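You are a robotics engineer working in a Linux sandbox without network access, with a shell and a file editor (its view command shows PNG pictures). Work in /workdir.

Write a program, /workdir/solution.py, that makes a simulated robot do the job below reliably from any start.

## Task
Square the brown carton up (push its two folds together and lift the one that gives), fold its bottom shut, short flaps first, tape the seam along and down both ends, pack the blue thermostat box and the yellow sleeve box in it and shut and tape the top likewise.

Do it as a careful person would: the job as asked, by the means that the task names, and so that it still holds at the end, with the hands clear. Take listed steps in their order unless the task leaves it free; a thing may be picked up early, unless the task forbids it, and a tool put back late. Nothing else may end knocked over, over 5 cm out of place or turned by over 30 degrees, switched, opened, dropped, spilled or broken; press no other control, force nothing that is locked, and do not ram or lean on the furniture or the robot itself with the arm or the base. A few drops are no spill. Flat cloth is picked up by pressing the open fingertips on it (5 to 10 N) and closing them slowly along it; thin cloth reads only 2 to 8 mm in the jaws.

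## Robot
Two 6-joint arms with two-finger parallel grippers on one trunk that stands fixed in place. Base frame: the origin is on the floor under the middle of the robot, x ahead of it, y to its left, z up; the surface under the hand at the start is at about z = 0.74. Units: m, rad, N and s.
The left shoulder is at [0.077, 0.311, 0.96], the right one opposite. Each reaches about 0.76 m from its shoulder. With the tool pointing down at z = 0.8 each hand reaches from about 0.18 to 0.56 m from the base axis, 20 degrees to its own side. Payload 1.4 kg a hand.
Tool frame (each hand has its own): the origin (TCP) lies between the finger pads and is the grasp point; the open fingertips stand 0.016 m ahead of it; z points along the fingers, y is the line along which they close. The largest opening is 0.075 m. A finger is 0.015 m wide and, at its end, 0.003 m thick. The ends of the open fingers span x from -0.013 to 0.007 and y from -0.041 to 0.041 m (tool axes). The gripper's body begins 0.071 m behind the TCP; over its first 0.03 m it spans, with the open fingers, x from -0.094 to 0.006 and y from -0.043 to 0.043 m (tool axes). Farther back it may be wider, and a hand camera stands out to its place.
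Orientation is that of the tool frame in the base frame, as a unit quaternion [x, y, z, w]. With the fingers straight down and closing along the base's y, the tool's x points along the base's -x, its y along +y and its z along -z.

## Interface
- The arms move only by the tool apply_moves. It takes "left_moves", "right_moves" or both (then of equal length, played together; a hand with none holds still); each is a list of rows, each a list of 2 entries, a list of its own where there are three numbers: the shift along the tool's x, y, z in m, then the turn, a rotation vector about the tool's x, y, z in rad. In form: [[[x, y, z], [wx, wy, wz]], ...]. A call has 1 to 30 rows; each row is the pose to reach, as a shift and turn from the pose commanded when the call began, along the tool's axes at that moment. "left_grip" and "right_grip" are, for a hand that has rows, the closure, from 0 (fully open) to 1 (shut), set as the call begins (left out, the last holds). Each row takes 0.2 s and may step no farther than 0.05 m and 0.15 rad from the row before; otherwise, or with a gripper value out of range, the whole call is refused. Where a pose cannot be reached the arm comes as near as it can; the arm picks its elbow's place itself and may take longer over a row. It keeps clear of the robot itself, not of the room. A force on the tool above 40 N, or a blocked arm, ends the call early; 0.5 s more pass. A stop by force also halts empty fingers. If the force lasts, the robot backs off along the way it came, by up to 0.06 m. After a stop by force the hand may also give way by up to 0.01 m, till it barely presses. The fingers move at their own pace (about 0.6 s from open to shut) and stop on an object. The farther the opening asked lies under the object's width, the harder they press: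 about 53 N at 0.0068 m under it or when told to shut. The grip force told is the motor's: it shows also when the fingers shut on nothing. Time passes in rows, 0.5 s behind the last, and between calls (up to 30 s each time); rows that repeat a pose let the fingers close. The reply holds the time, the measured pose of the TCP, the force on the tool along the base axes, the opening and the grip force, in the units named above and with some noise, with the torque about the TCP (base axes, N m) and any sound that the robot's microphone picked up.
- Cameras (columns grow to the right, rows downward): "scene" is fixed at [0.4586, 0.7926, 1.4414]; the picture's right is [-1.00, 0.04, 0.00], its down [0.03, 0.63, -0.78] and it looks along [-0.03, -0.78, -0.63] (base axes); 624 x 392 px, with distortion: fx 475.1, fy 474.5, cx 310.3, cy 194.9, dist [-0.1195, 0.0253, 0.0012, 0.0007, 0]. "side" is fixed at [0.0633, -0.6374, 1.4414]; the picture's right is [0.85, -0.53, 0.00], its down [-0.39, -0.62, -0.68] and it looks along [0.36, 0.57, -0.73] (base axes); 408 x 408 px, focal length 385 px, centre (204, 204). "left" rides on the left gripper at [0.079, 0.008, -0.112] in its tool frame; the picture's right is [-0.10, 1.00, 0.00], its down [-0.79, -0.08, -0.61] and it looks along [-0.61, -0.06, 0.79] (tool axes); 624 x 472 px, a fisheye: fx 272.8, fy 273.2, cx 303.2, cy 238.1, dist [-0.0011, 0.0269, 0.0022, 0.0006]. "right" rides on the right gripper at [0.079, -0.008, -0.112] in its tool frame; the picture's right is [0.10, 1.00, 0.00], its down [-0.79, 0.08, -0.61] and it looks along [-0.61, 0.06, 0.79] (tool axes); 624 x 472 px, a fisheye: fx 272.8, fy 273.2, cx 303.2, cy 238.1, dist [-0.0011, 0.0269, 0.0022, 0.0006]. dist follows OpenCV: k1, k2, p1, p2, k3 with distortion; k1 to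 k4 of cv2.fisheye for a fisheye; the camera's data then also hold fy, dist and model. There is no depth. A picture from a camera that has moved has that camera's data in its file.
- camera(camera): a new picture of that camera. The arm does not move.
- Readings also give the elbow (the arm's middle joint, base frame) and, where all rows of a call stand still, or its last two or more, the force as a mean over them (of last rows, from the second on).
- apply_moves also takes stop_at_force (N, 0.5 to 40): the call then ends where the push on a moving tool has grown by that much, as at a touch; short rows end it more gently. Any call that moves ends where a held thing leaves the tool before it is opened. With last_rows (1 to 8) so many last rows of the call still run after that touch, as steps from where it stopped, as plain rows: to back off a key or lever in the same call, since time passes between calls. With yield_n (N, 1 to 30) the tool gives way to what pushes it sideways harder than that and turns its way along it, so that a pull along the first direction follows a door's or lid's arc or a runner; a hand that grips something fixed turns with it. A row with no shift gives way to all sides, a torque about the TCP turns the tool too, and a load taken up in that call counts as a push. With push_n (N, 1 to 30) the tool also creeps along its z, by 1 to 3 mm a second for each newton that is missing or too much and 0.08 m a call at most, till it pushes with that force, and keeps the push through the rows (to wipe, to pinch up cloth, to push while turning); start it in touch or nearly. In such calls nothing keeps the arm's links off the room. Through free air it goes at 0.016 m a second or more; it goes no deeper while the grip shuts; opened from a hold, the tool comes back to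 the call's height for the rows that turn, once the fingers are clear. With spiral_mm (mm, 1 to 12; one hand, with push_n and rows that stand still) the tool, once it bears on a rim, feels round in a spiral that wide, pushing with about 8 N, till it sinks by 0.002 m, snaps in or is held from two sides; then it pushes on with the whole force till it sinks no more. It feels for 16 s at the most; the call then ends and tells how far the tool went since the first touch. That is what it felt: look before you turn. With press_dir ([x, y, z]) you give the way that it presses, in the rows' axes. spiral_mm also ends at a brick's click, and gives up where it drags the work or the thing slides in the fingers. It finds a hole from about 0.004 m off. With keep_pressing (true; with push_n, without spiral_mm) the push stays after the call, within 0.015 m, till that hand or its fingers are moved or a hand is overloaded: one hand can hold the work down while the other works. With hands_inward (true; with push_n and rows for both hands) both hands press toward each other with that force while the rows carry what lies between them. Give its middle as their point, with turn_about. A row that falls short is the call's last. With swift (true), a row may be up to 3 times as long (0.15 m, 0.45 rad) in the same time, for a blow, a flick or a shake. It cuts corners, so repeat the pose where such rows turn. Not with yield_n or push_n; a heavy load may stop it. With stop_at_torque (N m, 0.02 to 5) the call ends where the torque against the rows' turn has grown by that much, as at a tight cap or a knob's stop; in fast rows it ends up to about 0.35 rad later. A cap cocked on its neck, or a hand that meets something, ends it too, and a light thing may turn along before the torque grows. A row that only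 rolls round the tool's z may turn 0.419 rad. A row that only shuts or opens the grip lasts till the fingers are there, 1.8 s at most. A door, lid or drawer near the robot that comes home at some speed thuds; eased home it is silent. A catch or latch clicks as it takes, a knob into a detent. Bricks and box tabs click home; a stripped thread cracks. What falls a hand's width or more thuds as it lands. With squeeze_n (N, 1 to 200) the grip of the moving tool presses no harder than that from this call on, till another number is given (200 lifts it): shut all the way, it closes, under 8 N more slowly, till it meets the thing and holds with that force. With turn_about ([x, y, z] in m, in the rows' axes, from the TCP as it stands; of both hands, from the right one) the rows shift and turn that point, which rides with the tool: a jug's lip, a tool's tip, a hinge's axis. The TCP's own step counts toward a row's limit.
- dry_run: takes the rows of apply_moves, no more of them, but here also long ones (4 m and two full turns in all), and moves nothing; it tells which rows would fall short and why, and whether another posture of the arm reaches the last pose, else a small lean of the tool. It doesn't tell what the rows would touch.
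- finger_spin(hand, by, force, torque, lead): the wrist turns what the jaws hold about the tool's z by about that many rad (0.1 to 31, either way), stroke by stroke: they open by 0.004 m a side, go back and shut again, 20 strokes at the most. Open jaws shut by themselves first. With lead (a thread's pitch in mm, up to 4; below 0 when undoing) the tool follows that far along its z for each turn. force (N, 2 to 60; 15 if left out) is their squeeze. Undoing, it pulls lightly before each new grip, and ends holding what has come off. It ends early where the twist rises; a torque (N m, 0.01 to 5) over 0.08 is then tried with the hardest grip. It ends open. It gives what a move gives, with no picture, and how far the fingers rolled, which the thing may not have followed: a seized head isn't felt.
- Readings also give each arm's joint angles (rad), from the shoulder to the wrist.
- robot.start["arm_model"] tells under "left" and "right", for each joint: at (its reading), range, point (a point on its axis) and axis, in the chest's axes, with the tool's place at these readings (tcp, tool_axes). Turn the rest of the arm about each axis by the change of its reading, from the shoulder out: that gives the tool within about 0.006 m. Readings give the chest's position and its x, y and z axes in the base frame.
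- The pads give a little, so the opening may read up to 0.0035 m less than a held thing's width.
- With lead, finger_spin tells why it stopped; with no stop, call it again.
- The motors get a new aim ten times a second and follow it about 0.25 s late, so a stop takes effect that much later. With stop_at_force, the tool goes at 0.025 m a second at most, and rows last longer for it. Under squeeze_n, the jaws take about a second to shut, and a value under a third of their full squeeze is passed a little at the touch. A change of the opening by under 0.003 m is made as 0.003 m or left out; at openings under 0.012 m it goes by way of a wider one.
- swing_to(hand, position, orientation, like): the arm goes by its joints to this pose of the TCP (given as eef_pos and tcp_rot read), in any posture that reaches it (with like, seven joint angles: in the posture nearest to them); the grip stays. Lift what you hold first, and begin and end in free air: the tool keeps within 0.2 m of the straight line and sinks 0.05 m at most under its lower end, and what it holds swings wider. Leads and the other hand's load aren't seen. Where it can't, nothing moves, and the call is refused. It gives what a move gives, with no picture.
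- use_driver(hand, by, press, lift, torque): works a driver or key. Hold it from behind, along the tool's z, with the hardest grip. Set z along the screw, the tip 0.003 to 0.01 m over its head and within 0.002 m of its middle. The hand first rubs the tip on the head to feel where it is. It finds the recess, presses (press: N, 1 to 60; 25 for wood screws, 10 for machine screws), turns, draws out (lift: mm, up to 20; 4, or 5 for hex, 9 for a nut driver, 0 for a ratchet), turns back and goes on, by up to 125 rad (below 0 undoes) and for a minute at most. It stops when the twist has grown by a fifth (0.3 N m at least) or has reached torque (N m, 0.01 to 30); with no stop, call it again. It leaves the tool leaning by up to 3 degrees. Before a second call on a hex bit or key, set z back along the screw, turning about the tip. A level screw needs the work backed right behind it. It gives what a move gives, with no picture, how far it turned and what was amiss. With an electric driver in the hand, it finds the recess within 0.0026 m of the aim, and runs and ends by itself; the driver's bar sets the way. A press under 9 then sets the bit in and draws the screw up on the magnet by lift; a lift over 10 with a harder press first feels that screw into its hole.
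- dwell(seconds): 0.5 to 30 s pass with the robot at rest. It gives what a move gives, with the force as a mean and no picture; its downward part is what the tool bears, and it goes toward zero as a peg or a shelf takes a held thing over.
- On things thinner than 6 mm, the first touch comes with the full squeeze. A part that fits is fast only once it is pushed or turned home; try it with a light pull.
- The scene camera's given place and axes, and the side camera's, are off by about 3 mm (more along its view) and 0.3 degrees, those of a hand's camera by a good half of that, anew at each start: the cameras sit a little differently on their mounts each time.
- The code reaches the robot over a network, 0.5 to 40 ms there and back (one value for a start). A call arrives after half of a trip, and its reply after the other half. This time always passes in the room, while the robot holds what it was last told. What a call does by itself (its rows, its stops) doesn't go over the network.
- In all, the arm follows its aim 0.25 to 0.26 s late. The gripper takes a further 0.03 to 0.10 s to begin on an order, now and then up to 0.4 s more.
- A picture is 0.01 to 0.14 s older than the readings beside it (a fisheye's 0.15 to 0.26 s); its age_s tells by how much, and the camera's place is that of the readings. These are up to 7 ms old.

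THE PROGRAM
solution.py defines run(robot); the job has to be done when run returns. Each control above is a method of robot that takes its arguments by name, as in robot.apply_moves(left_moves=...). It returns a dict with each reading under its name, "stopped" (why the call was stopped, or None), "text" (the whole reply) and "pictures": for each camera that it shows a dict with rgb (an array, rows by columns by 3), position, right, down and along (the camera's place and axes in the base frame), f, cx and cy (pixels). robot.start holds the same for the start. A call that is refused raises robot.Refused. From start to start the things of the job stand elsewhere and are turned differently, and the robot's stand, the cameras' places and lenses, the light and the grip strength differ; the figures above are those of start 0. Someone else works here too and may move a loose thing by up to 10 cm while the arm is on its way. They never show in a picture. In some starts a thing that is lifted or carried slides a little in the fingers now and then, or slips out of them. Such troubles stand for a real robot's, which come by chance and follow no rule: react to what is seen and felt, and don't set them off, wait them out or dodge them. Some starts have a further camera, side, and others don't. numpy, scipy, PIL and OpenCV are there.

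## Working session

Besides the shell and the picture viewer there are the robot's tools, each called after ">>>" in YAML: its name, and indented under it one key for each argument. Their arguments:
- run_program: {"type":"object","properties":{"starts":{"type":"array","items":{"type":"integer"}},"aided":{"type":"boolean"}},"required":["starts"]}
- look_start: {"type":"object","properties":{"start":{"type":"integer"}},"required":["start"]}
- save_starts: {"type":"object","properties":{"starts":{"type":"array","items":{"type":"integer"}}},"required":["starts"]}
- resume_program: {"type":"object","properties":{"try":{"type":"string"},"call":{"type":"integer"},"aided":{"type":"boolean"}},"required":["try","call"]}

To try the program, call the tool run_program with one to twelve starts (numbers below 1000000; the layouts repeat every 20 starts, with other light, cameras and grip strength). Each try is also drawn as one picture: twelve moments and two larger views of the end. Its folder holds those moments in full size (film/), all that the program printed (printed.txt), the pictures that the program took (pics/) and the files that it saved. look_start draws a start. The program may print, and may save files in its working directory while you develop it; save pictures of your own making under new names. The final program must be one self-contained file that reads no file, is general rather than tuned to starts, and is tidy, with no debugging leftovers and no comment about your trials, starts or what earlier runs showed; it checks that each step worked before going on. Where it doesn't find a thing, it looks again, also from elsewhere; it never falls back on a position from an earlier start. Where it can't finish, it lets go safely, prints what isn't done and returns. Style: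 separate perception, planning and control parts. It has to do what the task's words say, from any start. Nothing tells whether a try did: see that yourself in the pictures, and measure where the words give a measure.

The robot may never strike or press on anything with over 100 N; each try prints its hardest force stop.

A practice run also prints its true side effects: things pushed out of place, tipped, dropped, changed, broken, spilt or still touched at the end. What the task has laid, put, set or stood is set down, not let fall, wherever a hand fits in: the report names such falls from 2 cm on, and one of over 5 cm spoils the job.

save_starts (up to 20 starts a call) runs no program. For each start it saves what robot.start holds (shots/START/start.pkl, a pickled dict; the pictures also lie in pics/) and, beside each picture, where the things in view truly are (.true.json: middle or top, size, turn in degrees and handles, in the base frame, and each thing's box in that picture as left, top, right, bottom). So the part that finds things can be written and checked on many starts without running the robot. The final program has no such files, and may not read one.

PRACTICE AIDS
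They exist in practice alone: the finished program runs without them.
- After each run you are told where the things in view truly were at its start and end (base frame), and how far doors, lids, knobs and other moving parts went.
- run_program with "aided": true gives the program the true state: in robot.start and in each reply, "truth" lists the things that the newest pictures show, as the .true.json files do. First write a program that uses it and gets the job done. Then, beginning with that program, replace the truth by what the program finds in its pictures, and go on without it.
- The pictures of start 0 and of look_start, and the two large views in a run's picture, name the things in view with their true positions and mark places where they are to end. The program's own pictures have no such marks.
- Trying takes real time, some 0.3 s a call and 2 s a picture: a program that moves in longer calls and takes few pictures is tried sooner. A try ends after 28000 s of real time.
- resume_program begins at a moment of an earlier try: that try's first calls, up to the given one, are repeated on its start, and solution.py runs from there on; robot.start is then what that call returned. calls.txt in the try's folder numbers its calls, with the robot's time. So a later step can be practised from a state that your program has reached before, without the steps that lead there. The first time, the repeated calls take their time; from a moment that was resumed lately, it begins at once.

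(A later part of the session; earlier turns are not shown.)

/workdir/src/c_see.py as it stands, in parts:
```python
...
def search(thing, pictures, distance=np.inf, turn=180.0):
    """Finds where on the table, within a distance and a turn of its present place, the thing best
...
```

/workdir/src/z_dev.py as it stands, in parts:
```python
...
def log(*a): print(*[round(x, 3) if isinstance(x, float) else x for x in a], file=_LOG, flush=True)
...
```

>>> run_program:
  starts: [2,8,13,14,15,18,19]
  aided: true

```text
start 2: the program ran to its end; ended at 819 s after 451 calls; force stops 0; side effects: none; picture: runs/086_start2/film.png
truly, at the start (base frame, m): brown carton middle [0.476, -0.274, 0.742], turned -94.0 degrees; blue thermostat box middle [0.399, -0.067, 0.76], turned 34.0 degrees; brown carton inside top [0.432, -0.271, 0.818], turned -94.0 degrees; yellow sleeve box middle [0.58, 0.017, 0.76], turned 80.0 degrees; brown carton left bottom flap middle [0.393, -0.239, 0.748], turned to 0.0 degrees (shut 90.0, open 0.0); brown carton front bottom flap middle [0.387, -0.268, 0.742], turned to 0.0 degrees (shut 90.0, open 0.0); brown carton back bottom flap middle [0.378, -0.418, 0.751], turned to 0.0 degrees (shut 90.0, open 0.0); brown carton left wall middle [0.478, -0.244, 0.748], turned to 2.0 degrees (shut 90.0, open 0.0); brown carton back wall middle [0.466, -0.424, 0.751], turned to 178.0 degrees (shut 90.0, open 0.0); brown carton left top flap middle [0.563, -0.249, 0.748], turned to 0.0 degrees (shut 90.0, open 0.0); brown carton front top flap middle [0.565, -0.28, 0.742], turned to 0.0 degrees (shut 90.0, open 0.0); brown carton back top flap middle [0.555, -0.429, 0.751], turned to 0.0 degrees (shut 90.0, open 0.0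)
truly, at the end (base frame, m): brown carton middle [0.45, -0.078, 0.792], turned -58.0 degrees; brown carton right top flap middle [0.422, -0.177, 0.839], turned to 90.0 degrees (shut 90.0, open 0.0); brown carton back top flap middle [0.353, -0.14, 0.843], turned to 90.3 degrees (shut 90.0, open 0.0); brown carton right wall middle [0.442, -0.209, 0.792], turned to 89.6 degrees (shut 90.0, open 0.0); brown carton back wall middle [0.32, -0.161, 0.792], turned to 90.4 degrees (shut 90.0, open 0.0); red tape gun middle [0.49, -0.682, 0.769], turned 14.0 degrees; brown carton front top flap middle [0.417, -0.098, 0.843], turned to 90.3 degrees (shut 90.0, open 0.0); brown carton left top flap middle [0.348, -0.061, 0.839], turned to 90.0 degrees (shut 90.0, open 0.0)
truly, parts that move: brown carton left bottom flap turns from 90 (shut) to 0 (open) degrees: 0 at the start, 0 to 106.7 on the way, 89.7 at the end; brown carton front bottom flap turns from 90 (shut) to 0 (open) degrees: 0 at the start, 0 to 90.3 on the way, 90 at the end; brown carton back bottom flap turns from 90 (shut) to 0 (open) degrees: 0 at the start, -24 to 90.3 on the way, 90 at the end; brown carton left wall turns from 90 (shut) to 0 (open) degrees: 2 at the start, 2 to 135 on the way, 89.6 at the end; brown carton back wall turns from 90 (shut) to 0 (open) degrees: 178 at the start, 45 to 178 on the way, 90.4 at the end; brown carton left top flap turns from 90 (shut) to 0 (open) degrees: 0 at the start, -1.4 to 98.3 on the way, 90 at the end; brown carton front top flap turns from 90 (shut) to 0 (open) degrees: 0 at the start, -20 to 90.3 on the way, 90.3 at the end; brown carton back top flap turns from 90 (shut) to 0 (open) degrees: 0 at the start, 0 to 90.3 on the way, 90.3 at the end

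start 8: the program ran to its end; ended at 823 s after 461 calls; force stops 0; side effects: none; picture: runs/086_start8/film.png
truly, at the start (base frame, m): brown carton middle [0.483, -0.261, 0.742], turned -85.0 degrees; blue thermostat box middle [0.458, -0.029, 0.76], turned -123.0 degrees; brown carton inside top [0.438, -0.265, 0.818], turned -85.0 degrees; yellow sleeve box middle [0.642, -0.093, 0.76], turned -179.0 degrees; brown carton back bottom flap middle [0.406, -0.418, 0.751], turned to 0.0 degrees (shut 90.0, open 0.0); brown carton front bottom flap middle [0.394, -0.268, 0.742], turned to 0.0 degrees (shut 90.0, open 0.0); brown carton left bottom flap middle [0.396, -0.238, 0.748], turned to 0.0 degrees (shut 90.0, open 0.0); brown carton back wall middle [0.495, -0.411, 0.751], turned to 178.0 degrees (shut 90.0, open 0.0); brown carton left wall middle [0.48, -0.231, 0.748], turned to 2.0 degrees (shut 90.0, open 0.0); brown carton back top flap middle [0.583, -0.404, 0.751], turned to 0.0 degrees (shut 90.0, open 0.0); brown carton front top flap middle [0.571, -0.254, 0.742], turned to 0.0 degrees (shut 90.0, open 0.0); brown carton left top flap middle [0.565, -0.225, 0.748], turned to 0.0 degrees (shut 90.0, open 0.0); red tape gun middle [0.532, -0.645, 0.769], turned -11.0 degrees
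truly, at the end (base frame, m): brown carton middle [0.451, -0.063, 0.792], turned -55.0 degrees; brown carton right top flap middle [0.429, -0.165, 0.839], turned to 90.0 degrees (shut 90.0, open 0.0); brown carton back wall middle [0.327, -0.154, 0.792], turned to 91.0 degrees (shut 90.0, open 0.0); brown carton back top flap middle [0.358, -0.132, 0.843], turned to 90.3 degrees (shut 90.0, open 0.0); brown carton right wall middle [0.451, -0.196, 0.792], turned to 89.0 degrees (shut 90.0, open 0.0); red tape gun middle [0.53, -0.643, 0.769], turned -11.0 degrees; brown carton back bottom flap middle [0.358, -0.132, 0.742], turned to 90.0 degrees (shut 90.0, open 0.0); brown carton front top flap middle [0.42, -0.085, 0.843], turned to 90.3 degrees (shut 90.0, open 0.0)
truly, parts that move: brown carton back bottom flap turns from 90 (shut) to 0 (open) degrees: 0 at the start, -24 to 90.3 on the way, 90 at the end; brown carton front bottom flap turns from 90 (shut) to 0 (open) degrees: 0 at the start, -1.5 to 90.3 on the way, 90 at the end; brown carton left bottom flap turns from 90 (shut) to 0 (open) degrees: 0 at the start, 0 to 103.9 on the way, 89.7 at the end; brown carton back wall turns from 90 (shut) to 0 (open) degrees: 178 at the start, 47.5 to 178 on the way, 91 at the end; brown carton left wall turns from 90 (shut) to 0 (open) degrees: 2 at the start, 2 to 132.5 on the way, 89 at the end; brown carton back top flap turns from 90 (shut) to 0 (open) degrees: 0 at the start, 0 to 90.3 on the way, 90.3 at the end; brown carton front top flap turns from 90 (shut) to 0 (open) degrees: 0 at the start, -25 to 90.3 on the way, 90.3 at the end; brown carton left top flap turns from 90 (shut) to 0 (open) degrees: 0 at the start, -1.4 to 98.3 on the way, 90 at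 the end

start 13: the program ran to its end; ended at 925 s after 521 calls; force stops 0; side effects: none; picture: runs/086_start13/film.png
truly, at the start (base frame, m): brown carton middle [0.288, -0.223, 0.742], turned -65.0 degrees; blue thermostat box middle [0.458, -0.011, 0.76], turned -38.0 degrees; brown carton inside top [0.248, -0.242, 0.818], turned -65.0 degrees; yellow sleeve box middle [0.304, 0.138, 0.76], turned -156.0 degrees; brown carton back wall middle [0.353, -0.358, 0.751], turned to 178.0 degrees (shut 90.0, open 0.0); brown carton back top flap middle [0.433, -0.32, 0.751], turned to 0.0 degrees (shut 90.0, open 0.0); brown carton left wall middle [0.275, -0.195, 0.748], turned to 2.0 degrees (shut 90.0, open 0.0); brown carton front top flap middle [0.369, -0.184, 0.742], turned to 0.0 degrees (shut 90.0, open 0.0); brown carton left top flap middle [0.352, -0.159, 0.748], turned to 0.0 degrees (shut 90.0, open 0.0); brown carton back bottom flap middle [0.273, -0.396, 0.751], turned to 0.0 degrees (shut 90.0, open 0.0); brown carton front bottom flap middle [0.208, -0.261, 0.742], turned to 0.0 degrees (shut 90.0, open 0.0); brown carton left bottom flap middle [0.199, -0.232, 0.748], turned to 0.0 degrees (shut 90.0, open 0.0); leaflet middle [0.685, -0.221, 0.873], turned -91.0 degrees; red tape gun middle [0.463, -0.631, 0.769], turned 15.0 degrees
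truly, at the end (base frame, m): brown carton middle [0.451, -0.076, 0.792], turned -46.0 degrees; red tape gun middle [0.454, -0.631, 0.769], turned 15.0 degrees; brown carton back wall middle [0.341, -0.183, 0.792], turned to 90.4 degrees (shut 90.0, open 0.0); brown carton back top flap middle [0.369, -0.157, 0.843], turned to 90.1 degrees (shut 90.0, open 0.0); brown carton right top flap middle [0.444, -0.179, 0.839], turned to 89.8 degrees (shut 90.0, open 0.0); brown carton right wall middle [0.47, -0.207, 0.792], turned to 89.6 degrees (shut 90.0, open 0.0); brown carton back bottom flap middle [0.369, -0.157, 0.742], turned to 90.0 degrees (shut 90.0, open 0.0); brown carton front top flap middle [0.424, -0.102, 0.843], turned to 90.1 degrees (shut 90.0, open 0.0); brown carton left top flap middle [0.349, -0.08, 0.839], turned to 89.8 degrees (shut 90.0, open 0.0)
truly, parts that move: brown carton back wall turns from 90 (shut) to 0 (open) degrees: 178 at the start, 48.6 to 178 on the way, 90.4 at the end; brown carton back top flap turns from 90 (shut) to 0 (open) degrees: 0 at the start, -0.8 to 90.2 on the way, 90.1 at the end; brown carton left wall turns from 90 (shut) to 0 (open) degrees: 2 at the start, 2 to 131.4 on the way, 89.6 at the end; brown carton front top flap turns from 90 (shut) to 0 (open) degrees: 0 at the start, -26.5 to 90.1 on the way, 90.1 at the end; brown carton left top flap turns from 90 (shut) to 0 (open) degrees: 0 at the start, -1.3 to 98.1 on the way, 89.8 at the end; brown carton back bottom flap turns from 90 (shut) to 0 (open) degrees: 0 at the start, -21.7 to 90.2 on the way, 90 at the end; brown carton front bottom flap turns from 90 (shut) to 0 (open) degrees: 0 at the start, -1.5 to 89.8 on the way, 89.8 at the end;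 brown carton left bottom flap turns from 90 (shut) to 0 (open) degrees: 0 at the start, 0 to 102 on the way, 89.7 at the end

start 14: the program ran to its end; ended at 792 s after 445 calls; force stops 0; side effects: none; picture: runs/086_start14/film.png
truly, at the start (base frame, m): brown carton middle [0.445, -0.255, 0.742], turned -90.0 degrees; blue thermostat box middle [0.468, -0.081, 0.76], turned -20.0 degrees; brown carton inside top [0.4, -0.255, 0.818], turned -90.0 degrees; yellow sleeve box middle [0.517, 0.081, 0.76], turned -88.0 degrees; brown carton left bottom flap middle [0.36, -0.225, 0.748], turned to 0.0 degrees (shut 90.0, open 0.0); brown carton front bottom flap middle [0.356, -0.255, 0.742], turned to 0.0 degrees (shut 90.0, open 0.0); brown carton left wall middle [0.445, -0.225, 0.748], turned to 2.0 degrees (shut 90.0, open 0.0); brown carton back bottom flap middle [0.356, -0.405, 0.751], turned to 0.0 degrees (shut 90.0, open 0.0); brown carton left top flap middle [0.53, -0.225, 0.748], turned to 0.0 degrees (shut 90.0, open 0.0); brown carton back wall middle [0.445, -0.405, 0.751], turned to 178.0 degrees (shut 90.0, open 0.0); brown carton front top flap middle [0.534, -0.255, 0.742], turned to 0.0 degrees (shut 90.0, open 0.0); brown carton back top flap middle [0.534, -0.405, 0.751], turned to 0.0 degrees (shut 90.0, open 0.0)
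truly, at the end (base frame, m): brown carton middle [0.452, -0.059, 0.792], turned -56.0 degrees; brown carton right top flap middle [0.427, -0.159, 0.839], turned to 90.0 degrees (shut 90.0, open 0.0); red tape gun middle [0.478, -0.685, 0.769], turned 5.0 degrees; brown carton back wall middle [0.325, -0.145, 0.792], turned to 90.4 degrees (shut 90.0, open 0.0); brown carton back top flap middle [0.357, -0.124, 0.843], turned to 90.3 degrees (shut 90.0, open 0.0); brown carton right wall middle [0.448, -0.191, 0.792], turned to 89.6 degrees (shut 90.0, open 0.0); brown carton back bottom flap middle [0.357, -0.124, 0.742], turned to 90.0 degrees (shut 90.0, open 0.0); brown carton front top flap middle [0.42, -0.08, 0.843], turned to 90.3 degrees (shut 90.0, open 0.0)
truly, parts that move: brown carton left bottom flap turns from 90 (shut) to 0 (open) degrees: 0 at the start, 0 to 104.7 on the way, 89.7 at the end; brown carton front bottom flap turns from 90 (shut) to 0 (open) degrees: 0 at the start, 0 to 90.3 on the way, 90 at the end; brown carton left wall turns from 90 (shut) to 0 (open) degrees: 2 at the start, 2 to 132.8 on the way, 89.6 at the end; brown carton back bottom flap turns from 90 (shut) to 0 (open) degrees: 0 at the start, -24 to 90.3 on the way, 90 at the end; brown carton left top flap turns from 90 (shut) to 0 (open) degrees: 0 at the start, -1.4 to 98.2 on the way, 90 at the end; brown carton back wall turns from 90 (shut) to 0 (open) degrees: 178 at the start, 47.2 to 178 on the way, 90.4 at the end; brown carton front top flap turns from 90 (shut) to 0 (open) degrees: 0 at the start, -20.6 to 90.3 on the way, 90.3 at the end; brown carton back top flap turns from 90 (shut) to 0 (open) degrees: 0 at the start, 0 to 90.3 on the way, 90.3 at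 the end

start 15: the program ran to its end; ended at 798 s after 442 calls; force stops 0; side effects: none; picture: runs/086_start15/film.png
truly, at the start (base frame, m): brown carton middle [0.47, -0.241, 0.742], turned -89.0 degrees; blue thermostat box middle [0.514, -0.06, 0.76], turned 163.0 degrees; brown carton inside top [0.425, -0.242, 0.818], turned -89.0 degrees; yellow sleeve box middle [0.422, 0.086, 0.76], turned -17.0 degrees; brown carton left bottom flap middle [0.384, -0.212, 0.748], turned to 0.0 degrees (shut 90.0, open 0.0); brown carton front bottom flap middle [0.381, -0.242, 0.742], turned to 0.0 degrees (shut 90.0, open 0.0); brown carton left wall middle [0.469, -0.211, 0.748], turned to 2.0 degrees (shut 90.0, open 0.0); brown carton back bottom flap middle [0.383, -0.392, 0.751], turned to 0.0 degrees (shut 90.0, open 0.0); brown carton back wall middle [0.472, -0.391, 0.751], turned to 178.0 degrees (shut 90.0, open 0.0); brown carton left top flap middle [0.554, -0.209, 0.748], turned to 0.0 degrees (shut 90.0, open 0.0); brown carton front top flap middle [0.559, -0.239, 0.742], turned to 0.0 degrees (shut 90.0, open 0.0); brown carton back top flap middle [0.561, -0.389, 0.751], turned to 0.0 degrees (shut 90.0, open 0.0); leaflet middle [0.72, -0.27, 0.873], turned -94.0 degrees
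truly, at the end (base frame, m): brown carton middle [0.449, -0.057, 0.792], turned -53.0 degrees; red tape gun middle [0.46, -0.59, 0.769], turned -2.0 degrees; brown carton back wall middle [0.327, -0.15, 0.792], turned to 90.5 degrees (shut 90.0, open 0.0); brown carton right top flap middle [0.429, -0.158, 0.839], turned to 90.0 degrees (shut 90.0, open 0.0); brown carton back top flap middle [0.358, -0.127, 0.843], turned to 90.3 degrees (shut 90.0, open 0.0); brown carton right wall middle [0.453, -0.189, 0.792], turned to 89.5 degrees (shut 90.0, open 0.0); brown carton back bottom flap middle [0.358, -0.127, 0.742], turned to 90.0 degrees (shut 90.0, open 0.0); brown carton front top flap middle [0.418, -0.08, 0.843], turned to 90.3 degrees (shut 90.0, open 0.0)
truly, parts that move: brown carton left bottom flap turns from 90 (shut) to 0 (open) degrees: 0 at the start, 0 to 105.6 on the way, 89.7 at the end; brown carton front bottom flap turns from 90 (shut) to 0 (open) degrees: 0 at the start, -1.5 to 90.3 on the way, 90 at the end; brown carton left wall turns from 90 (shut) to 0 (open) degrees: 2 at the start, 2 to 132.7 on the way, 89.5 at the end; brown carton back bottom flap turns from 90 (shut) to 0 (open) degrees: 0 at the start, -23.4 to 90.3 on the way, 90 at the end; brown carton back wall turns from 90 (shut) to 0 (open) degrees: 178 at the start, 47.3 to 178 on the way, 90.5 at the end; brown carton left top flap turns from 90 (shut) to 0 (open) degrees: 0 at the start, -1.4 to 98.2 on the way, 90 at the end; brown carton front top flap turns from 90 (shut) to 0 (open) degrees: 0 at the start, -20.7 to 90.3 on the way, 90.3 at the end; brown carton back top flap turns from 90 (shut) to 0 (open) degrees: 0 at the start, 0 to 90.3 on the way, 90.3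 at the end

start 18: the program ran to its end; ended at 768 s after 434 calls; force stops 1, the hardest at 40 N; side effects: none; picture: runs/086_start18/film.png
truly, at the start (base frame, m): brown carton middle [0.295, -0.155, 0.742], turned -90.0 degrees; blue thermostat box middle [0.447, 0.05, 0.76], turned -2.0 degrees; brown carton inside top [0.25, -0.155, 0.818], turned -90.0 degrees; yellow sleeve box middle [0.309, 0.179, 0.76], turned -102.0 degrees; brown carton back top flap middle [0.384, -0.305, 0.751], turned to 0.0 degrees (shut 90.0, open 0.0); brown carton back wall middle [0.295, -0.305, 0.751], turned to 178.0 degrees (shut 90.0, open 0.0); brown carton right top flap middle [0.38, -0.335, 0.744], turned to -0.0 degrees (shut 90.0, open 0.0); brown carton right wall middle [0.295, -0.335, 0.744], turned to 2.0 degrees (shut 90.0, open 0.0); brown carton front top flap middle [0.384, -0.155, 0.742], turned to 0.0 degrees (shut 90.0, open 0.0); brown carton left top flap middle [0.38, -0.125, 0.748], turned to 0.0 degrees (shut 90.0, open 0.0); brown carton back bottom flap middle [0.206, -0.305, 0.751], turned to 0.0 degrees (shut 90.0, open 0.0); brown carton left wall middle [0.295, -0.125, 0.748], turned to 2.0 degrees (shut 90.0, open 0.0); brown carton right bottom flap middle [0.21, -0.335, 0.744], turned to -0.0 degrees (shut 90.0, open 0.0); brown carton front bottom flap middle [0.206, -0.155, 0.742], turned to 0.0 degrees (shut 90.0, open 0.0); brown carton left bottom flap middle [0.21, -0.125, 0.748], turned to 0.0 degrees (shut 90.0, open 0.0); leaflet middle [0.669, -0.25, 0.873], turned -90.0 degrees
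truly, at the end (base frame, m): brown carton middle [0.464, -0.086, 0.792], turned -59.0 degrees; red tape gun middle [0.335, -0.589, 0.769], turned 11.0 degrees; brown carton right top flap middle [0.432, -0.185, 0.839], turned to 89.7 degrees (shut 90.0, open 0.0); brown carton back top flap middle [0.365, -0.146, 0.843], turned to 89.9 degrees (shut 90.0, open 0.0); brown carton right wall middle [0.452, -0.218, 0.792], turned to 89.5 degrees (shut 90.0, open 0.0); brown carton back wall middle [0.332, -0.165, 0.792], turned to 90.5 degrees (shut 90.0, open 0.0); brown carton front top flap middle [0.431, -0.106, 0.843], turned to 90.0 degrees (shut 90.0, open 0.0); brown carton left top flap middle [0.363, -0.067, 0.839], turned to 89.7 degrees (shut 90.0, open 0.0)
truly, parts that move: brown carton back top flap turns from 90 (shut) to 0 (open) degrees: 0 at the start, -0.6 to 90 on the way, 89.9 at the end; brown carton back wall turns from 90 (shut) to 0 (open) degrees: 178 at the start, 48.7 to 178 on the way, 90.5 at the end; brown carton right top flap turns from 90 (shut) to 0 (open) degrees: -0 at the start, -0 to 95.5 on the way, 89.7 at the end; brown carton right wall turns from 90 (shut) to 0 (open) degrees: 2 at the start, 2 to 131.3 on the way, 89.5 at the end; brown carton front top flap turns from 90 (shut) to 0 (open) degrees: 0 at the start, -0.4 to 90 on the way, 90 at the end; brown carton left top flap turns from 90 (shut) to 0 (open) degrees: 0 at the start, -0.1 to 98.2 on the way, 89.7 at the end; brown carton back bottom flap turns from 90 (shut) to 0 (open) degrees: 0 at the start, -36 to 89.7 on the way, 89.7 at the end; brown carton left wall turns from 90 (shut) to 0 (open) degrees: 2 at the start, 2 to 131.3 on the way, 89.5 at the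 end

start 19: the program ran to its end; ended at 806 s after 461 calls; force stops 0; side effects: none; picture: runs/086_start19/film.png
truly, at the start (base frame, m): brown carton middle [0.4, -0.152, 0.742], turned -87.0 degrees; blue thermostat box middle [0.406, 0.105, 0.76], turned -89.0 degrees; brown carton inside top [0.356, -0.154, 0.818], turned -87.0 degrees; yellow sleeve box middle [0.52, 0.207, 0.76], turned -124.0 degrees; brown carton left bottom flap middle [0.314, -0.127, 0.748], turned to 0.0 degrees (shut 90.0, open 0.0); brown carton front bottom flap middle [0.312, -0.157, 0.742], turned to 0.0 degrees (shut 90.0, open 0.0); brown carton left wall middle [0.399, -0.122, 0.748], turned to 2.0 degrees (shut 90.0, open 0.0); brown carton back bottom flap middle [0.32, -0.306, 0.751], turned to 0.0 degrees (shut 90.0, open 0.0); brown carton left top flap middle [0.484, -0.118, 0.748], turned to 0.0 degrees (shut 90.0, open 0.0); brown carton back wall middle [0.408, -0.302, 0.751], turned to 178.0 degrees (shut 90.0, open 0.0); brown carton front top flap middle [0.489, -0.147, 0.742], turned to 0.0 degrees (shut 90.0, open 0.0); brown carton right bottom flap middle [0.325, -0.336, 0.744], turned to -0.0 degrees (shut 90.0, open 0.0); brown carton right wall middle [0.41, -0.332, 0.744], turned to 2.0 degrees (shut 90.0, open 0.0); brown carton back top flap middle [0.497, -0.297, 0.751], turned to 0.0 degrees (shut 90.0, open 0.0)
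truly, at the end (base frame, m): brown carton middle [0.45, -0.052, 0.792], turned -54.0 degrees; red tape gun middle [0.51, -0.575, 0.769], turned 17.0 degrees; brown carton right top flap middle [0.428, -0.153, 0.839], turned to 90.0 degrees (shut 90.0, open 0.0); brown carton back wall middle [0.326, -0.143, 0.792], turned to 90.4 degrees (shut 90.0, open 0.0); brown carton back top flap middle [0.357, -0.121, 0.843], turned to 90.3 degrees (shut 90.0, open 0.0); brown carton right wall middle [0.451, -0.184, 0.792], turned to 89.6 degrees (shut 90.0, open 0.0); brown carton back bottom flap middle [0.357, -0.121, 0.742], turned to 90.0 degrees (shut 90.0, open 0.0)
truly, parts that move: brown carton left bottom flap turns from 90 (shut) to 0 (open) degrees: 0 at the start, 0 to 103.9 on the way, 89.7 at the end; brown carton front bottom flap turns from 90 (shut) to 0 (open) degrees: 0 at the start, -1.2 to 90.3 on the way, 90 at the end; brown carton left wall turns from 90 (shut) to 0 (open) degrees: 2 at the start, 2 to 132.4 on the way, 89.6 at the end; brown carton back bottom flap turns from 90 (shut) to 0 (open) degrees: 0 at the start, -23.7 to 90.3 on the way, 90 at the end; brown carton left top flap turns from 90 (shut) to 0 (open) degrees: 0 at the start, -1.4 to 98.1 on the way, 90 at the end; brown carton back wall turns from 90 (shut) to 0 (open) degrees: 178 at the start, 47.6 to 178 on the way, 90.4 at the end; brown carton front top flap turns from 90 (shut) to 0 (open) degrees: 0 at the start, -18.6 to 90.3 on the way, 90.3 at the end; brown carton right bottom flap turns from 90 (shut) to 0 (open) degrees: -0 at the start, -1.5 to 98.6 on the way, 89.7 at the end
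```

```bash
cd /workdir; dev/sm 086 | cut -c1-160; grep "^tape" runs/086*/log.txt | sed 's/runs.086_start//; s/.log.txt:tape//; s/\.//g; s/  */ /g'
```

```text
start13:
 s14 [426] !! retry the tape does not stick all along
start14:
start15:
start18:
 s5 [89] TEXT ['stopped in row 3 (right hand): the force on the tool passed its limit at 40 N (the readings are from after the sto
start19:
start2:
start8:
13 [52 39 33 89 94 94 79 77 78 82 79 76 76 74 72 72 74]
13 [37 48 63 0 1 45 77 74 75 77 78 79 80 77 76 74 75]
13 [37 48 64 0 1 42 79 74 75 77 78 86 80 78 76 76 79]
13 [ 33 25 46 -inf 4 77 78 71 70 73 73 74 74 76 76 77 73]
13 [ 72 72 74 -0 4 80 102 87 87 86 86 84 79 79 78 76 78]
13 [39 30 23 94 93 93 76 70 71 71 74 74 74 76 75 75 71]
14 [78 71 73 88 92 91 81 79 76 76 74 75 77 76 74 75 75]
14 [68 66 62 84 87 76 87 85 85 84 84 81 81 79 79 78 76]
15 [50 48 53 90 93 91 85 88 82 86 86 84 86 88 87 87 88]
15 [29 27 57 89 87 83 89 83 83 80 81 83 82 83 87 83 86]
18 [ 45 32 26 137 130 95 68 69 70 70 72 73 73 75 74 75 70]
18 [43 51 55 84 84 74 69 68 70 71 70 70 70 72 69 72 69]
19 [68 64 61 92 92 94 83 82 82 82 82 84 83 84 84 84 84]
19 [ 42 39 58 90 89 83 88 84 84 83 81 81 77 -12 -3 -inf -inf]
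19 [42 39 57 89 89 83 93 86 85 83 82 81 78 80 80 80 81]
2 [65 68 69 93 94 92 82 82 82 83 83 83 82 83 84 83 73]
2 [50 47 44 84 85 70 83 81 82 83 82 81 81 80 80 79 39]
8 [64 62 64 88 87 92 79 78 76 79 79 79 80 79 80 82 83]
8 [49 53 61 87 85 81 78 81 79 80 78 78 79 79 79 79 80]
```

```bash
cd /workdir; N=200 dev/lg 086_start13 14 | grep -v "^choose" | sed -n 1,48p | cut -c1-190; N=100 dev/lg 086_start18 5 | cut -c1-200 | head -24
```

```text
== step 14 tape_seam at call 366 t=643 real=984
# [368] fit60 tape g q=1.00 sc6/6 ri0/0 x=.443 y=-.610 yaw=32 sd15.6 err [-4 2 0] yaw -1.1 tilt 0 handle [-5 4 0]
 [369] t=648 r [.404 -.714 .94] e[-2 2 1] .4d F[1 -3 -0] w0.029
# [372] fit61 tape g q=.90 ri35/36 sc14/18 si5/6 x=.448 y=-.609 yaw=34 sd3.0 err [1 3 0] yaw .5 tilt 0 handle [2 3 0]
styles .024 -157 -134
 [373] t=655 l [.335 -.088 .94] e[0 -0 2] .8d F[-6 3 -1] w0.000
# [376] fit62 carton q=.99 sc48/48 le94/96 ri0/0 x=.392 y=-.099 yaw=32 near=36 far=39 sd2.5 f[-5 -1 -1] n[-7 0 0] l[-5 0 -1] r[-6 -1 -1] | btf=36 fbf=90 ftf=39 lbf=90 ltf=86 lw=90 rbf=90 rtf
styles .025 -157 -134
 [377] t=660 l [.322 -.089 .853] e[-2 -19 37] 9.5d F[-1 -1 27] w0.000
held [-.01 -.001 -.004]
# [380] fit63 carton q=.97 sc53/57 le107/108 ri0/0 x=.383 y=-.098 yaw=37 sd2.3 f[-5 4 0] n[-6 5 -1] l[-5 4 -1] r[-5 5 -1] | btf=90 fbf=90 ftf=88 ltf=90 lw=90 rbf=90 rtf=90
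 [381] t=662 r [.399 -.664 .835] e[2 -1 2] .3d F[-3 5 -1] w0.075
# [383] fit64 tape g q=.96 sc12/16 ri79/79 x=.448 y=-.611 yaw=33 sd2.3 err [1 1 0] yaw .4 tilt 0 handle [1 1 0]
 [384] t=666 r [.404 -.659 .767] e[1 1 3] .3d F[-0 -2 2] w0.075
 [385] t=668 r [.404 -.66 .766] e[1 1 1] .2d F[-3 5 1] w0.022
 [386] t=670 r [.405 -.66 .809] e[-8 -4 -11] 3.8d F[3 -6 -6] w0.022
 [387] t=677 r [.52 -.354 1.008] e[-5 -2 -11] 3.3d F[3 -1 -6] w0.022
 [388] t=680 r [.479 -.224 1.074] e[-7 0 -21] 5.9d F[5 -1 -2] w0.022
# [389] fit65 tape g q=.92 ri44/48 x=.054 y=-.018 z=.039 yaw=-0 pitch=-16 roll=180 sd1.4 err [-3 0 -6] yaw -2.3 tilt 93 handle [-1 -1 -6]
 [390] t=682 r [.471 -.211 1.004] e[-8 -0 -18] 5.2d F[-1 -1 0] w0.022
T [391] (-.1456, -.05, 10, 0, 0) [.45, -.057, .792] -54.0 90 btf=90 ftf=90 ltf=90 lw=90 rtf=90 rw=90
 roller [4 -154 -40] tilt [-2 -1 .4] carton [2 -7 -0]
 [392] t=686 r [.454 -.187 1.002] e[10 -19 -4] 8.0d F[3 -4 -5] w0.022
 TEXT ['heard: rip']
T [393] (-.1206, -.05, 10, 5, 0) [.45, -.057, .792] -54.0 90 btf=90 ftf=90 ltf=90 lw=90 rtf=90 rw=90
 roller [5 -128 -42] tilt [-2.3 -1 .4] carton [2 -7 -0]
 [394] t=688 r [.455 -.186 1.044] e[11 -19 -8] 7.9d F[3 -2 -6] w0.022
 TEXT ['heard: rip']
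T [395] (-.1206, -.005, 10, 5, 0) [.45, -.057, .792] -54.0 90 btf=90 ftf=90 ltf=90 lw=90 rtf=90 rw=90
 roller [5 -127 0] tilt [-2.3 -1 .4] carton [2 -7 -0]
 [396] t=694 r [.413 -.133 1.053] e[0 0 0] .5d F[4 -0 3] w0.022
 TEXT ['heard: rip, rip, rip']
T [397] (0, .0138, -5, 1, 4) [.45, -.057, .792] -54.0 90 btf=90 ftf=90 ltf=90 lw=90 rtf=90 rw=90
 roller [3 0 13] tilt [-1 -.5 0] carton [2 -7 -0]
 [398] t=700 l [.383 .005 .854] e[8 -17 37] 10.6d F[0 7 21] w0.000
 [399] t=706 r [.33 -.019 1.052] e[3 -2 4] 1.3d F[-1 -3 1] w0.022
 TEXT ['heard: rip, rip']
 [400] t=712 r [.249 .085 1.011] e[-0 -3 -3] 1.9d F[0 -3 -0] w0.022
 TEXT ['heard: rip, rip']
T [401] (0.095, .0138, 49, 0, 4) [.45, -.057, .792] -54.0 90 btf=90 ftf=90 ltf=90 lw=90 rtf=90 rw=90
 roller [2 90 14] tilt [-2.6 .1 -.1] carton [2 -7 -0]
 [402] t=718 r [.241 .1 .97] e[-6 23 15] 6.1d F[-6 7 12] w0.022
 TEXT ['heard: rip']
T [403] (0.1206, -.05, 49, -5, 0) [.463, -.073, .792] -50.0 90 btf=90 ftf=90 ltf=90 lw=90 rtf=90 rw=90
 roller [-2 83 7] tilt [-14.2 .9 -1.5] carton [2 -32 -0]
 [404] t=722 r [.276 .051 .995] e[-4 13 7] 4.9d F[-5 6 2] w0.022
 TEXT ['heard: snap']
T [405] (0.1206, -.05, 31, -4, 0) [.463, -.073, .792] -50.0 90 btf=90 ftf=90 ltf=90 lw=90 rtf=90 rw=90
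== step 5 square_up at call 79 t=133 real=148
 [80] t=136 l [.408 .072 .788] e[-1 1 -4] 1.1d F[3 -0 -2] w0.000
 [81] t=138 r [.408 -.368 .792] e[0 -2 -1] .7d F[-3 2 1] w0.000
# [84] fit16 carton q=.98 sc15/15 le65/67 ri72/73 x=.411 y=-.149 yaw=-0 sd2.0 n[0 4 0] f[-1 4 0] l[-1 4 0] r[-1 5 0] | 
 [85] t=141 l [.408 .064 .747] e[-1 1 1] .6d F[-3 3 6] w0.000 r [.407 -.363 .751] e[-2 -2 3] .8d F[-4 -2 6] w0.000
lag {'left': -.004883804252975188, 'right': -.0026194598952191672}
 [86] t=142 l [.409 .051 .747] e[2 1 6] 1.7d F[-0 11 11] w0.000 r [.408 -.352 .753] e[-1 -1 -2] .6d F[4 -2 -2] w0.000
 [87] t=145 l [.407 .043 .748] e[2 3 2] .5d F[-2 10 8] w0.000 r [.408 -.338 .755] e[2 -14 -9] 4.8d F[-4 -8 2] w0.000
 [88] t=149 l [.406 .043 .748] e[2 6 0] 1.0d F[-2 14 8] w0.000 r [.415 -.325 .826] e[8 -36 -26] 12.9d F[4 -21 2] w0.000
 [89] t=150 l [.407 .044 .748] e[4 10 -3] 2.3d F[3 4 1] w0.000 r [.412 -.322 .827] e[6 -40 -27] 14.3d F[-3 -2 0] w0.000
 TEXT ['stopped in row 3 (right hand): the force on the tool passed its limit at 40 N (the readings are from after the stop); the commanded pose is now the measured one']
T [90] half [.413, -.077, .744] -90.0 1 lw=25 rw=25
0.008
# [93] fit17 carton q=.33 sc16/20 le34/78 ri15/99 x=.419 y=-.127 yaw=1 wall=38 sd3.5 n[4 9 -2] f[6 24 21] l[3 17 12] r[7 17 7] | lw=25
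 [94] t=153 l [.406 .044 .747] e[-0 -5 8] 2.4d F[-2 8 10] w0.000 r [.408 -.336 .752] e[-0 3 0] .3d F[-5 -1 4] w0.000
 [95] t=155 l [.408 .069 .765] e[-1 -2 -2] .3d F[4 -0 -4] w0.000 r [.405 -.372 .776] e[-3 10 1] 2.9d F[3 -2 -2] w0.000
# [98] fit18 carton q=.99 sc17/17 le68/69 ri68/69 x=.413 y=-.147 yaw=-2 wall=3 sd2.0 n[-1 4 0] f[-1 4 -1] l[0 4 0] r[-1 5 0] | 
 [99] t=156 l [.415 .071 .789] e[-2 -2 -3] .4d F[1 -1 -3] w0.000
 [100] t=158 r [.401 -.358 .797] e[-3 7 1] 2.7d F[3 -3 -2] w0.000
# [103] fit19 carton q=.99 sc15/15 le67/68 ri74/75 x=.413 y=-.146 yaw=-2 sd2.0 n[-1 4 0] f[-1 5 -1] l[0 5 0] r[0 5 0] | 
 [104] t=161 l [.42 .067 .75] e[2 1 4] .6d F[0 0 2] w0.000 r [.406 -.357 .752] e[1 0 3] .6d F[-2 1 2] w0.000
lag {'left': -.0016046438665985319, 'right': -.0018584529747348588}
 [105] t=163 l [.415 .052 .748] e[1 -1 5] 1.3d F[1 2 1] w0.000 r [.406 -.346 .76] e[0 1 1] .6d F[4 -3 -1] w0.000
 [106] t=165 l [.414 .048 .748] e[2 5 0] .6d F[2 7 5] w0.000 r [.407 -.333 .76] e[4 -11 -8] 5.0d F[1 -10 -1] w0.000
```

```bash
cd /workdir && python3 - <<'E'
import glob,re
for d in sorted(glob.glob('runs/07[89]*')+glob.glob('runs/08[16]*')):
    L=open(d+'/log.txt').read().split('\n')
    for i,l in enumerate(L):
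        if l.startswith('lag {'):
            o=d[5:8]+' '+d[14:].rjust(2)+' lag %.1f %.1f'%tuple(1e3*float(x) for x in re.findall(r'-?\d+\.\d+(?:e-\d+)?',l))
            for m in L[i+2:i+12]:
                if m.startswith('T '): o+=' '+m[m.find('lw='):][:6]; break
                g=re.search(r'F\[(.*?)\].* r \[(.*?)\] e\[(.*?)\] ([\d.]+)d F\[(.*?)\]',m)
                if g: o+=' | z%.0f %sd Fl%s Fr%s'%(float(g[2].split()[2])*1e3,g[4],g[1].split()[1][:-1],g[5].split()[1][:-1])
            print(o)
E
dev/pv 086_start18 90 92 93
```

```text
078 10 lag -5.2 10.1 | z775 0.7d Fl5 Fr-3 | z864 0.5d Fl2 Fr-2  
078 10 lag -4.7 9.2 | z774 0.4d Fl6 Fr-2 | z863 0.4d Fl1 Fr-3  
078 10 lag -4.9 9.1 | z775 0.6d Fl4 Fr0 | z863 0.6d Fl2 Fr2  
078 10 lag -5.3 -1.2 | z758 3.5d Fl8 Fr-9 | z845 4.7d Fl9 Fr-12 lw=37 
078 11 lag -3.4 -2.8 | z758 2.8d Fl10 Fr-8 | z840 5.3d Fl12 Fr-15 lw=36 
078  4 lag -1.4 -1.5 | z757 4.5d Fl10 Fr-12 | z843 6.4d Fl12 Fr-13 lw=37 
078  9 lag -2.9 -0.4 | z758 4.0d Fl10 Fr-11 | z833 11.1d Fl14 Fr-22 | z832 13.2d Fl5 Fr-5
078  9 lag -3.0 0.0 | z768 4.3d Fl10 Fr-11 | z846 5.7d Fl13 Fr-16 lw=38 
079  0 lag -3.6 -0.3 | z759 2.7d Fl10 Fr-11 | z843 5.6d Fl10 Fr-15 lw=36 
079  2 lag -4.6 1.2 | z760 3.5d Fl9 Fr-7 | z834 10.6d Fl15 Fr-20 | z834 11.8d Fl19 Fr-23  
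079  2 lag -3.6 1.3 | z760 3.4d Fl9 Fr-9 | z835 10.8d Fl14 Fr-18 | z845 7.5d Fl14 Fr-16 lw=36 
079  4 lag -1.3 -1.6 | z757 4.6d Fl11 Fr-12 | z843 6.0d Fl11 Fr-13 lw=37 
079  5 lag -6.0 -0.9 | z759 3.2d Fl8 Fr-10 | z843 5.2d Fl8 Fr-12 lw=36 
081 12 lag -5.0 -0.4 | z760 3.5d Fl10 Fr-9 | z843 5.5d Fl10 Fr-15 lw=36 
081 16 lag -4.8 0.0 | z760 3.2d Fl9 Fr-10 | z845 5.1d Fl10 Fr-13 lw=37 
081 17 lag -1.2 0.7 | z758 4.0d Fl12 Fr-13 | z829 13.0d Fl15 Fr-22 | z829 14.5d Fl19 Fr-25 | z827 16.3d Fl21 Fr-28 | z834 15.2d Fl27 Fr-27 lw=31 
081  7 lag -2.4 -1.4 | z756 4.1d Fl8 Fr-8 | z831 11.2d Fl14 Fr-20 | z840 8.5d Fl16 Fr-20 lw=35 
086 13 lag -2.9 -1.5 | z757 3.8d Fl9 Fr-9 | z841 5.8d Fl11 Fr-7 lw=37 
086 14 lag -4.2 -0.4 | z759 3.0d Fl10 Fr-10 | z843 6.0d Fl11 Fr-12 lw=36 
086 15 lag -1.3 0.5 | z758 3.7d Fl10 Fr-8 | z843 5.5d Fl15 Fr-14 lw=36 
086 18 lag -4.9 -2.6 | z755 4.8d Fl10 Fr-8 | z826 12.9d Fl14 Fr-21 | z827 14.3d Fl4 Fr-2 lw=25 
086 18 lag -1.6 -1.9 | z760 5.0d Fl7 Fr-10 | z845 6.0d Fl11 Fr-10 lw=38 
086 19 lag -2.4 -0.3 | z758 3.9d Fl11 Fr-10 | z845 4.9d Fl12 Fr-12 lw=38 
086  2 lag -3.4 1.4 | z760 3.6d Fl8 Fr-7 | z835 10.8d Fl14 Fr-20 | z836 12.0d Fl18 Fr-21  
086  2 lag -3.2 1.6 | z762 3.2d Fl9 Fr-9 | z847 4.9d Fl10 Fr-12 lw=36 
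086  8 lag -3.6 -0.4 | z759 3.1d Fl10 Fr-11 | z843 6.2d Fl11 Fr-15 lw=36 
```

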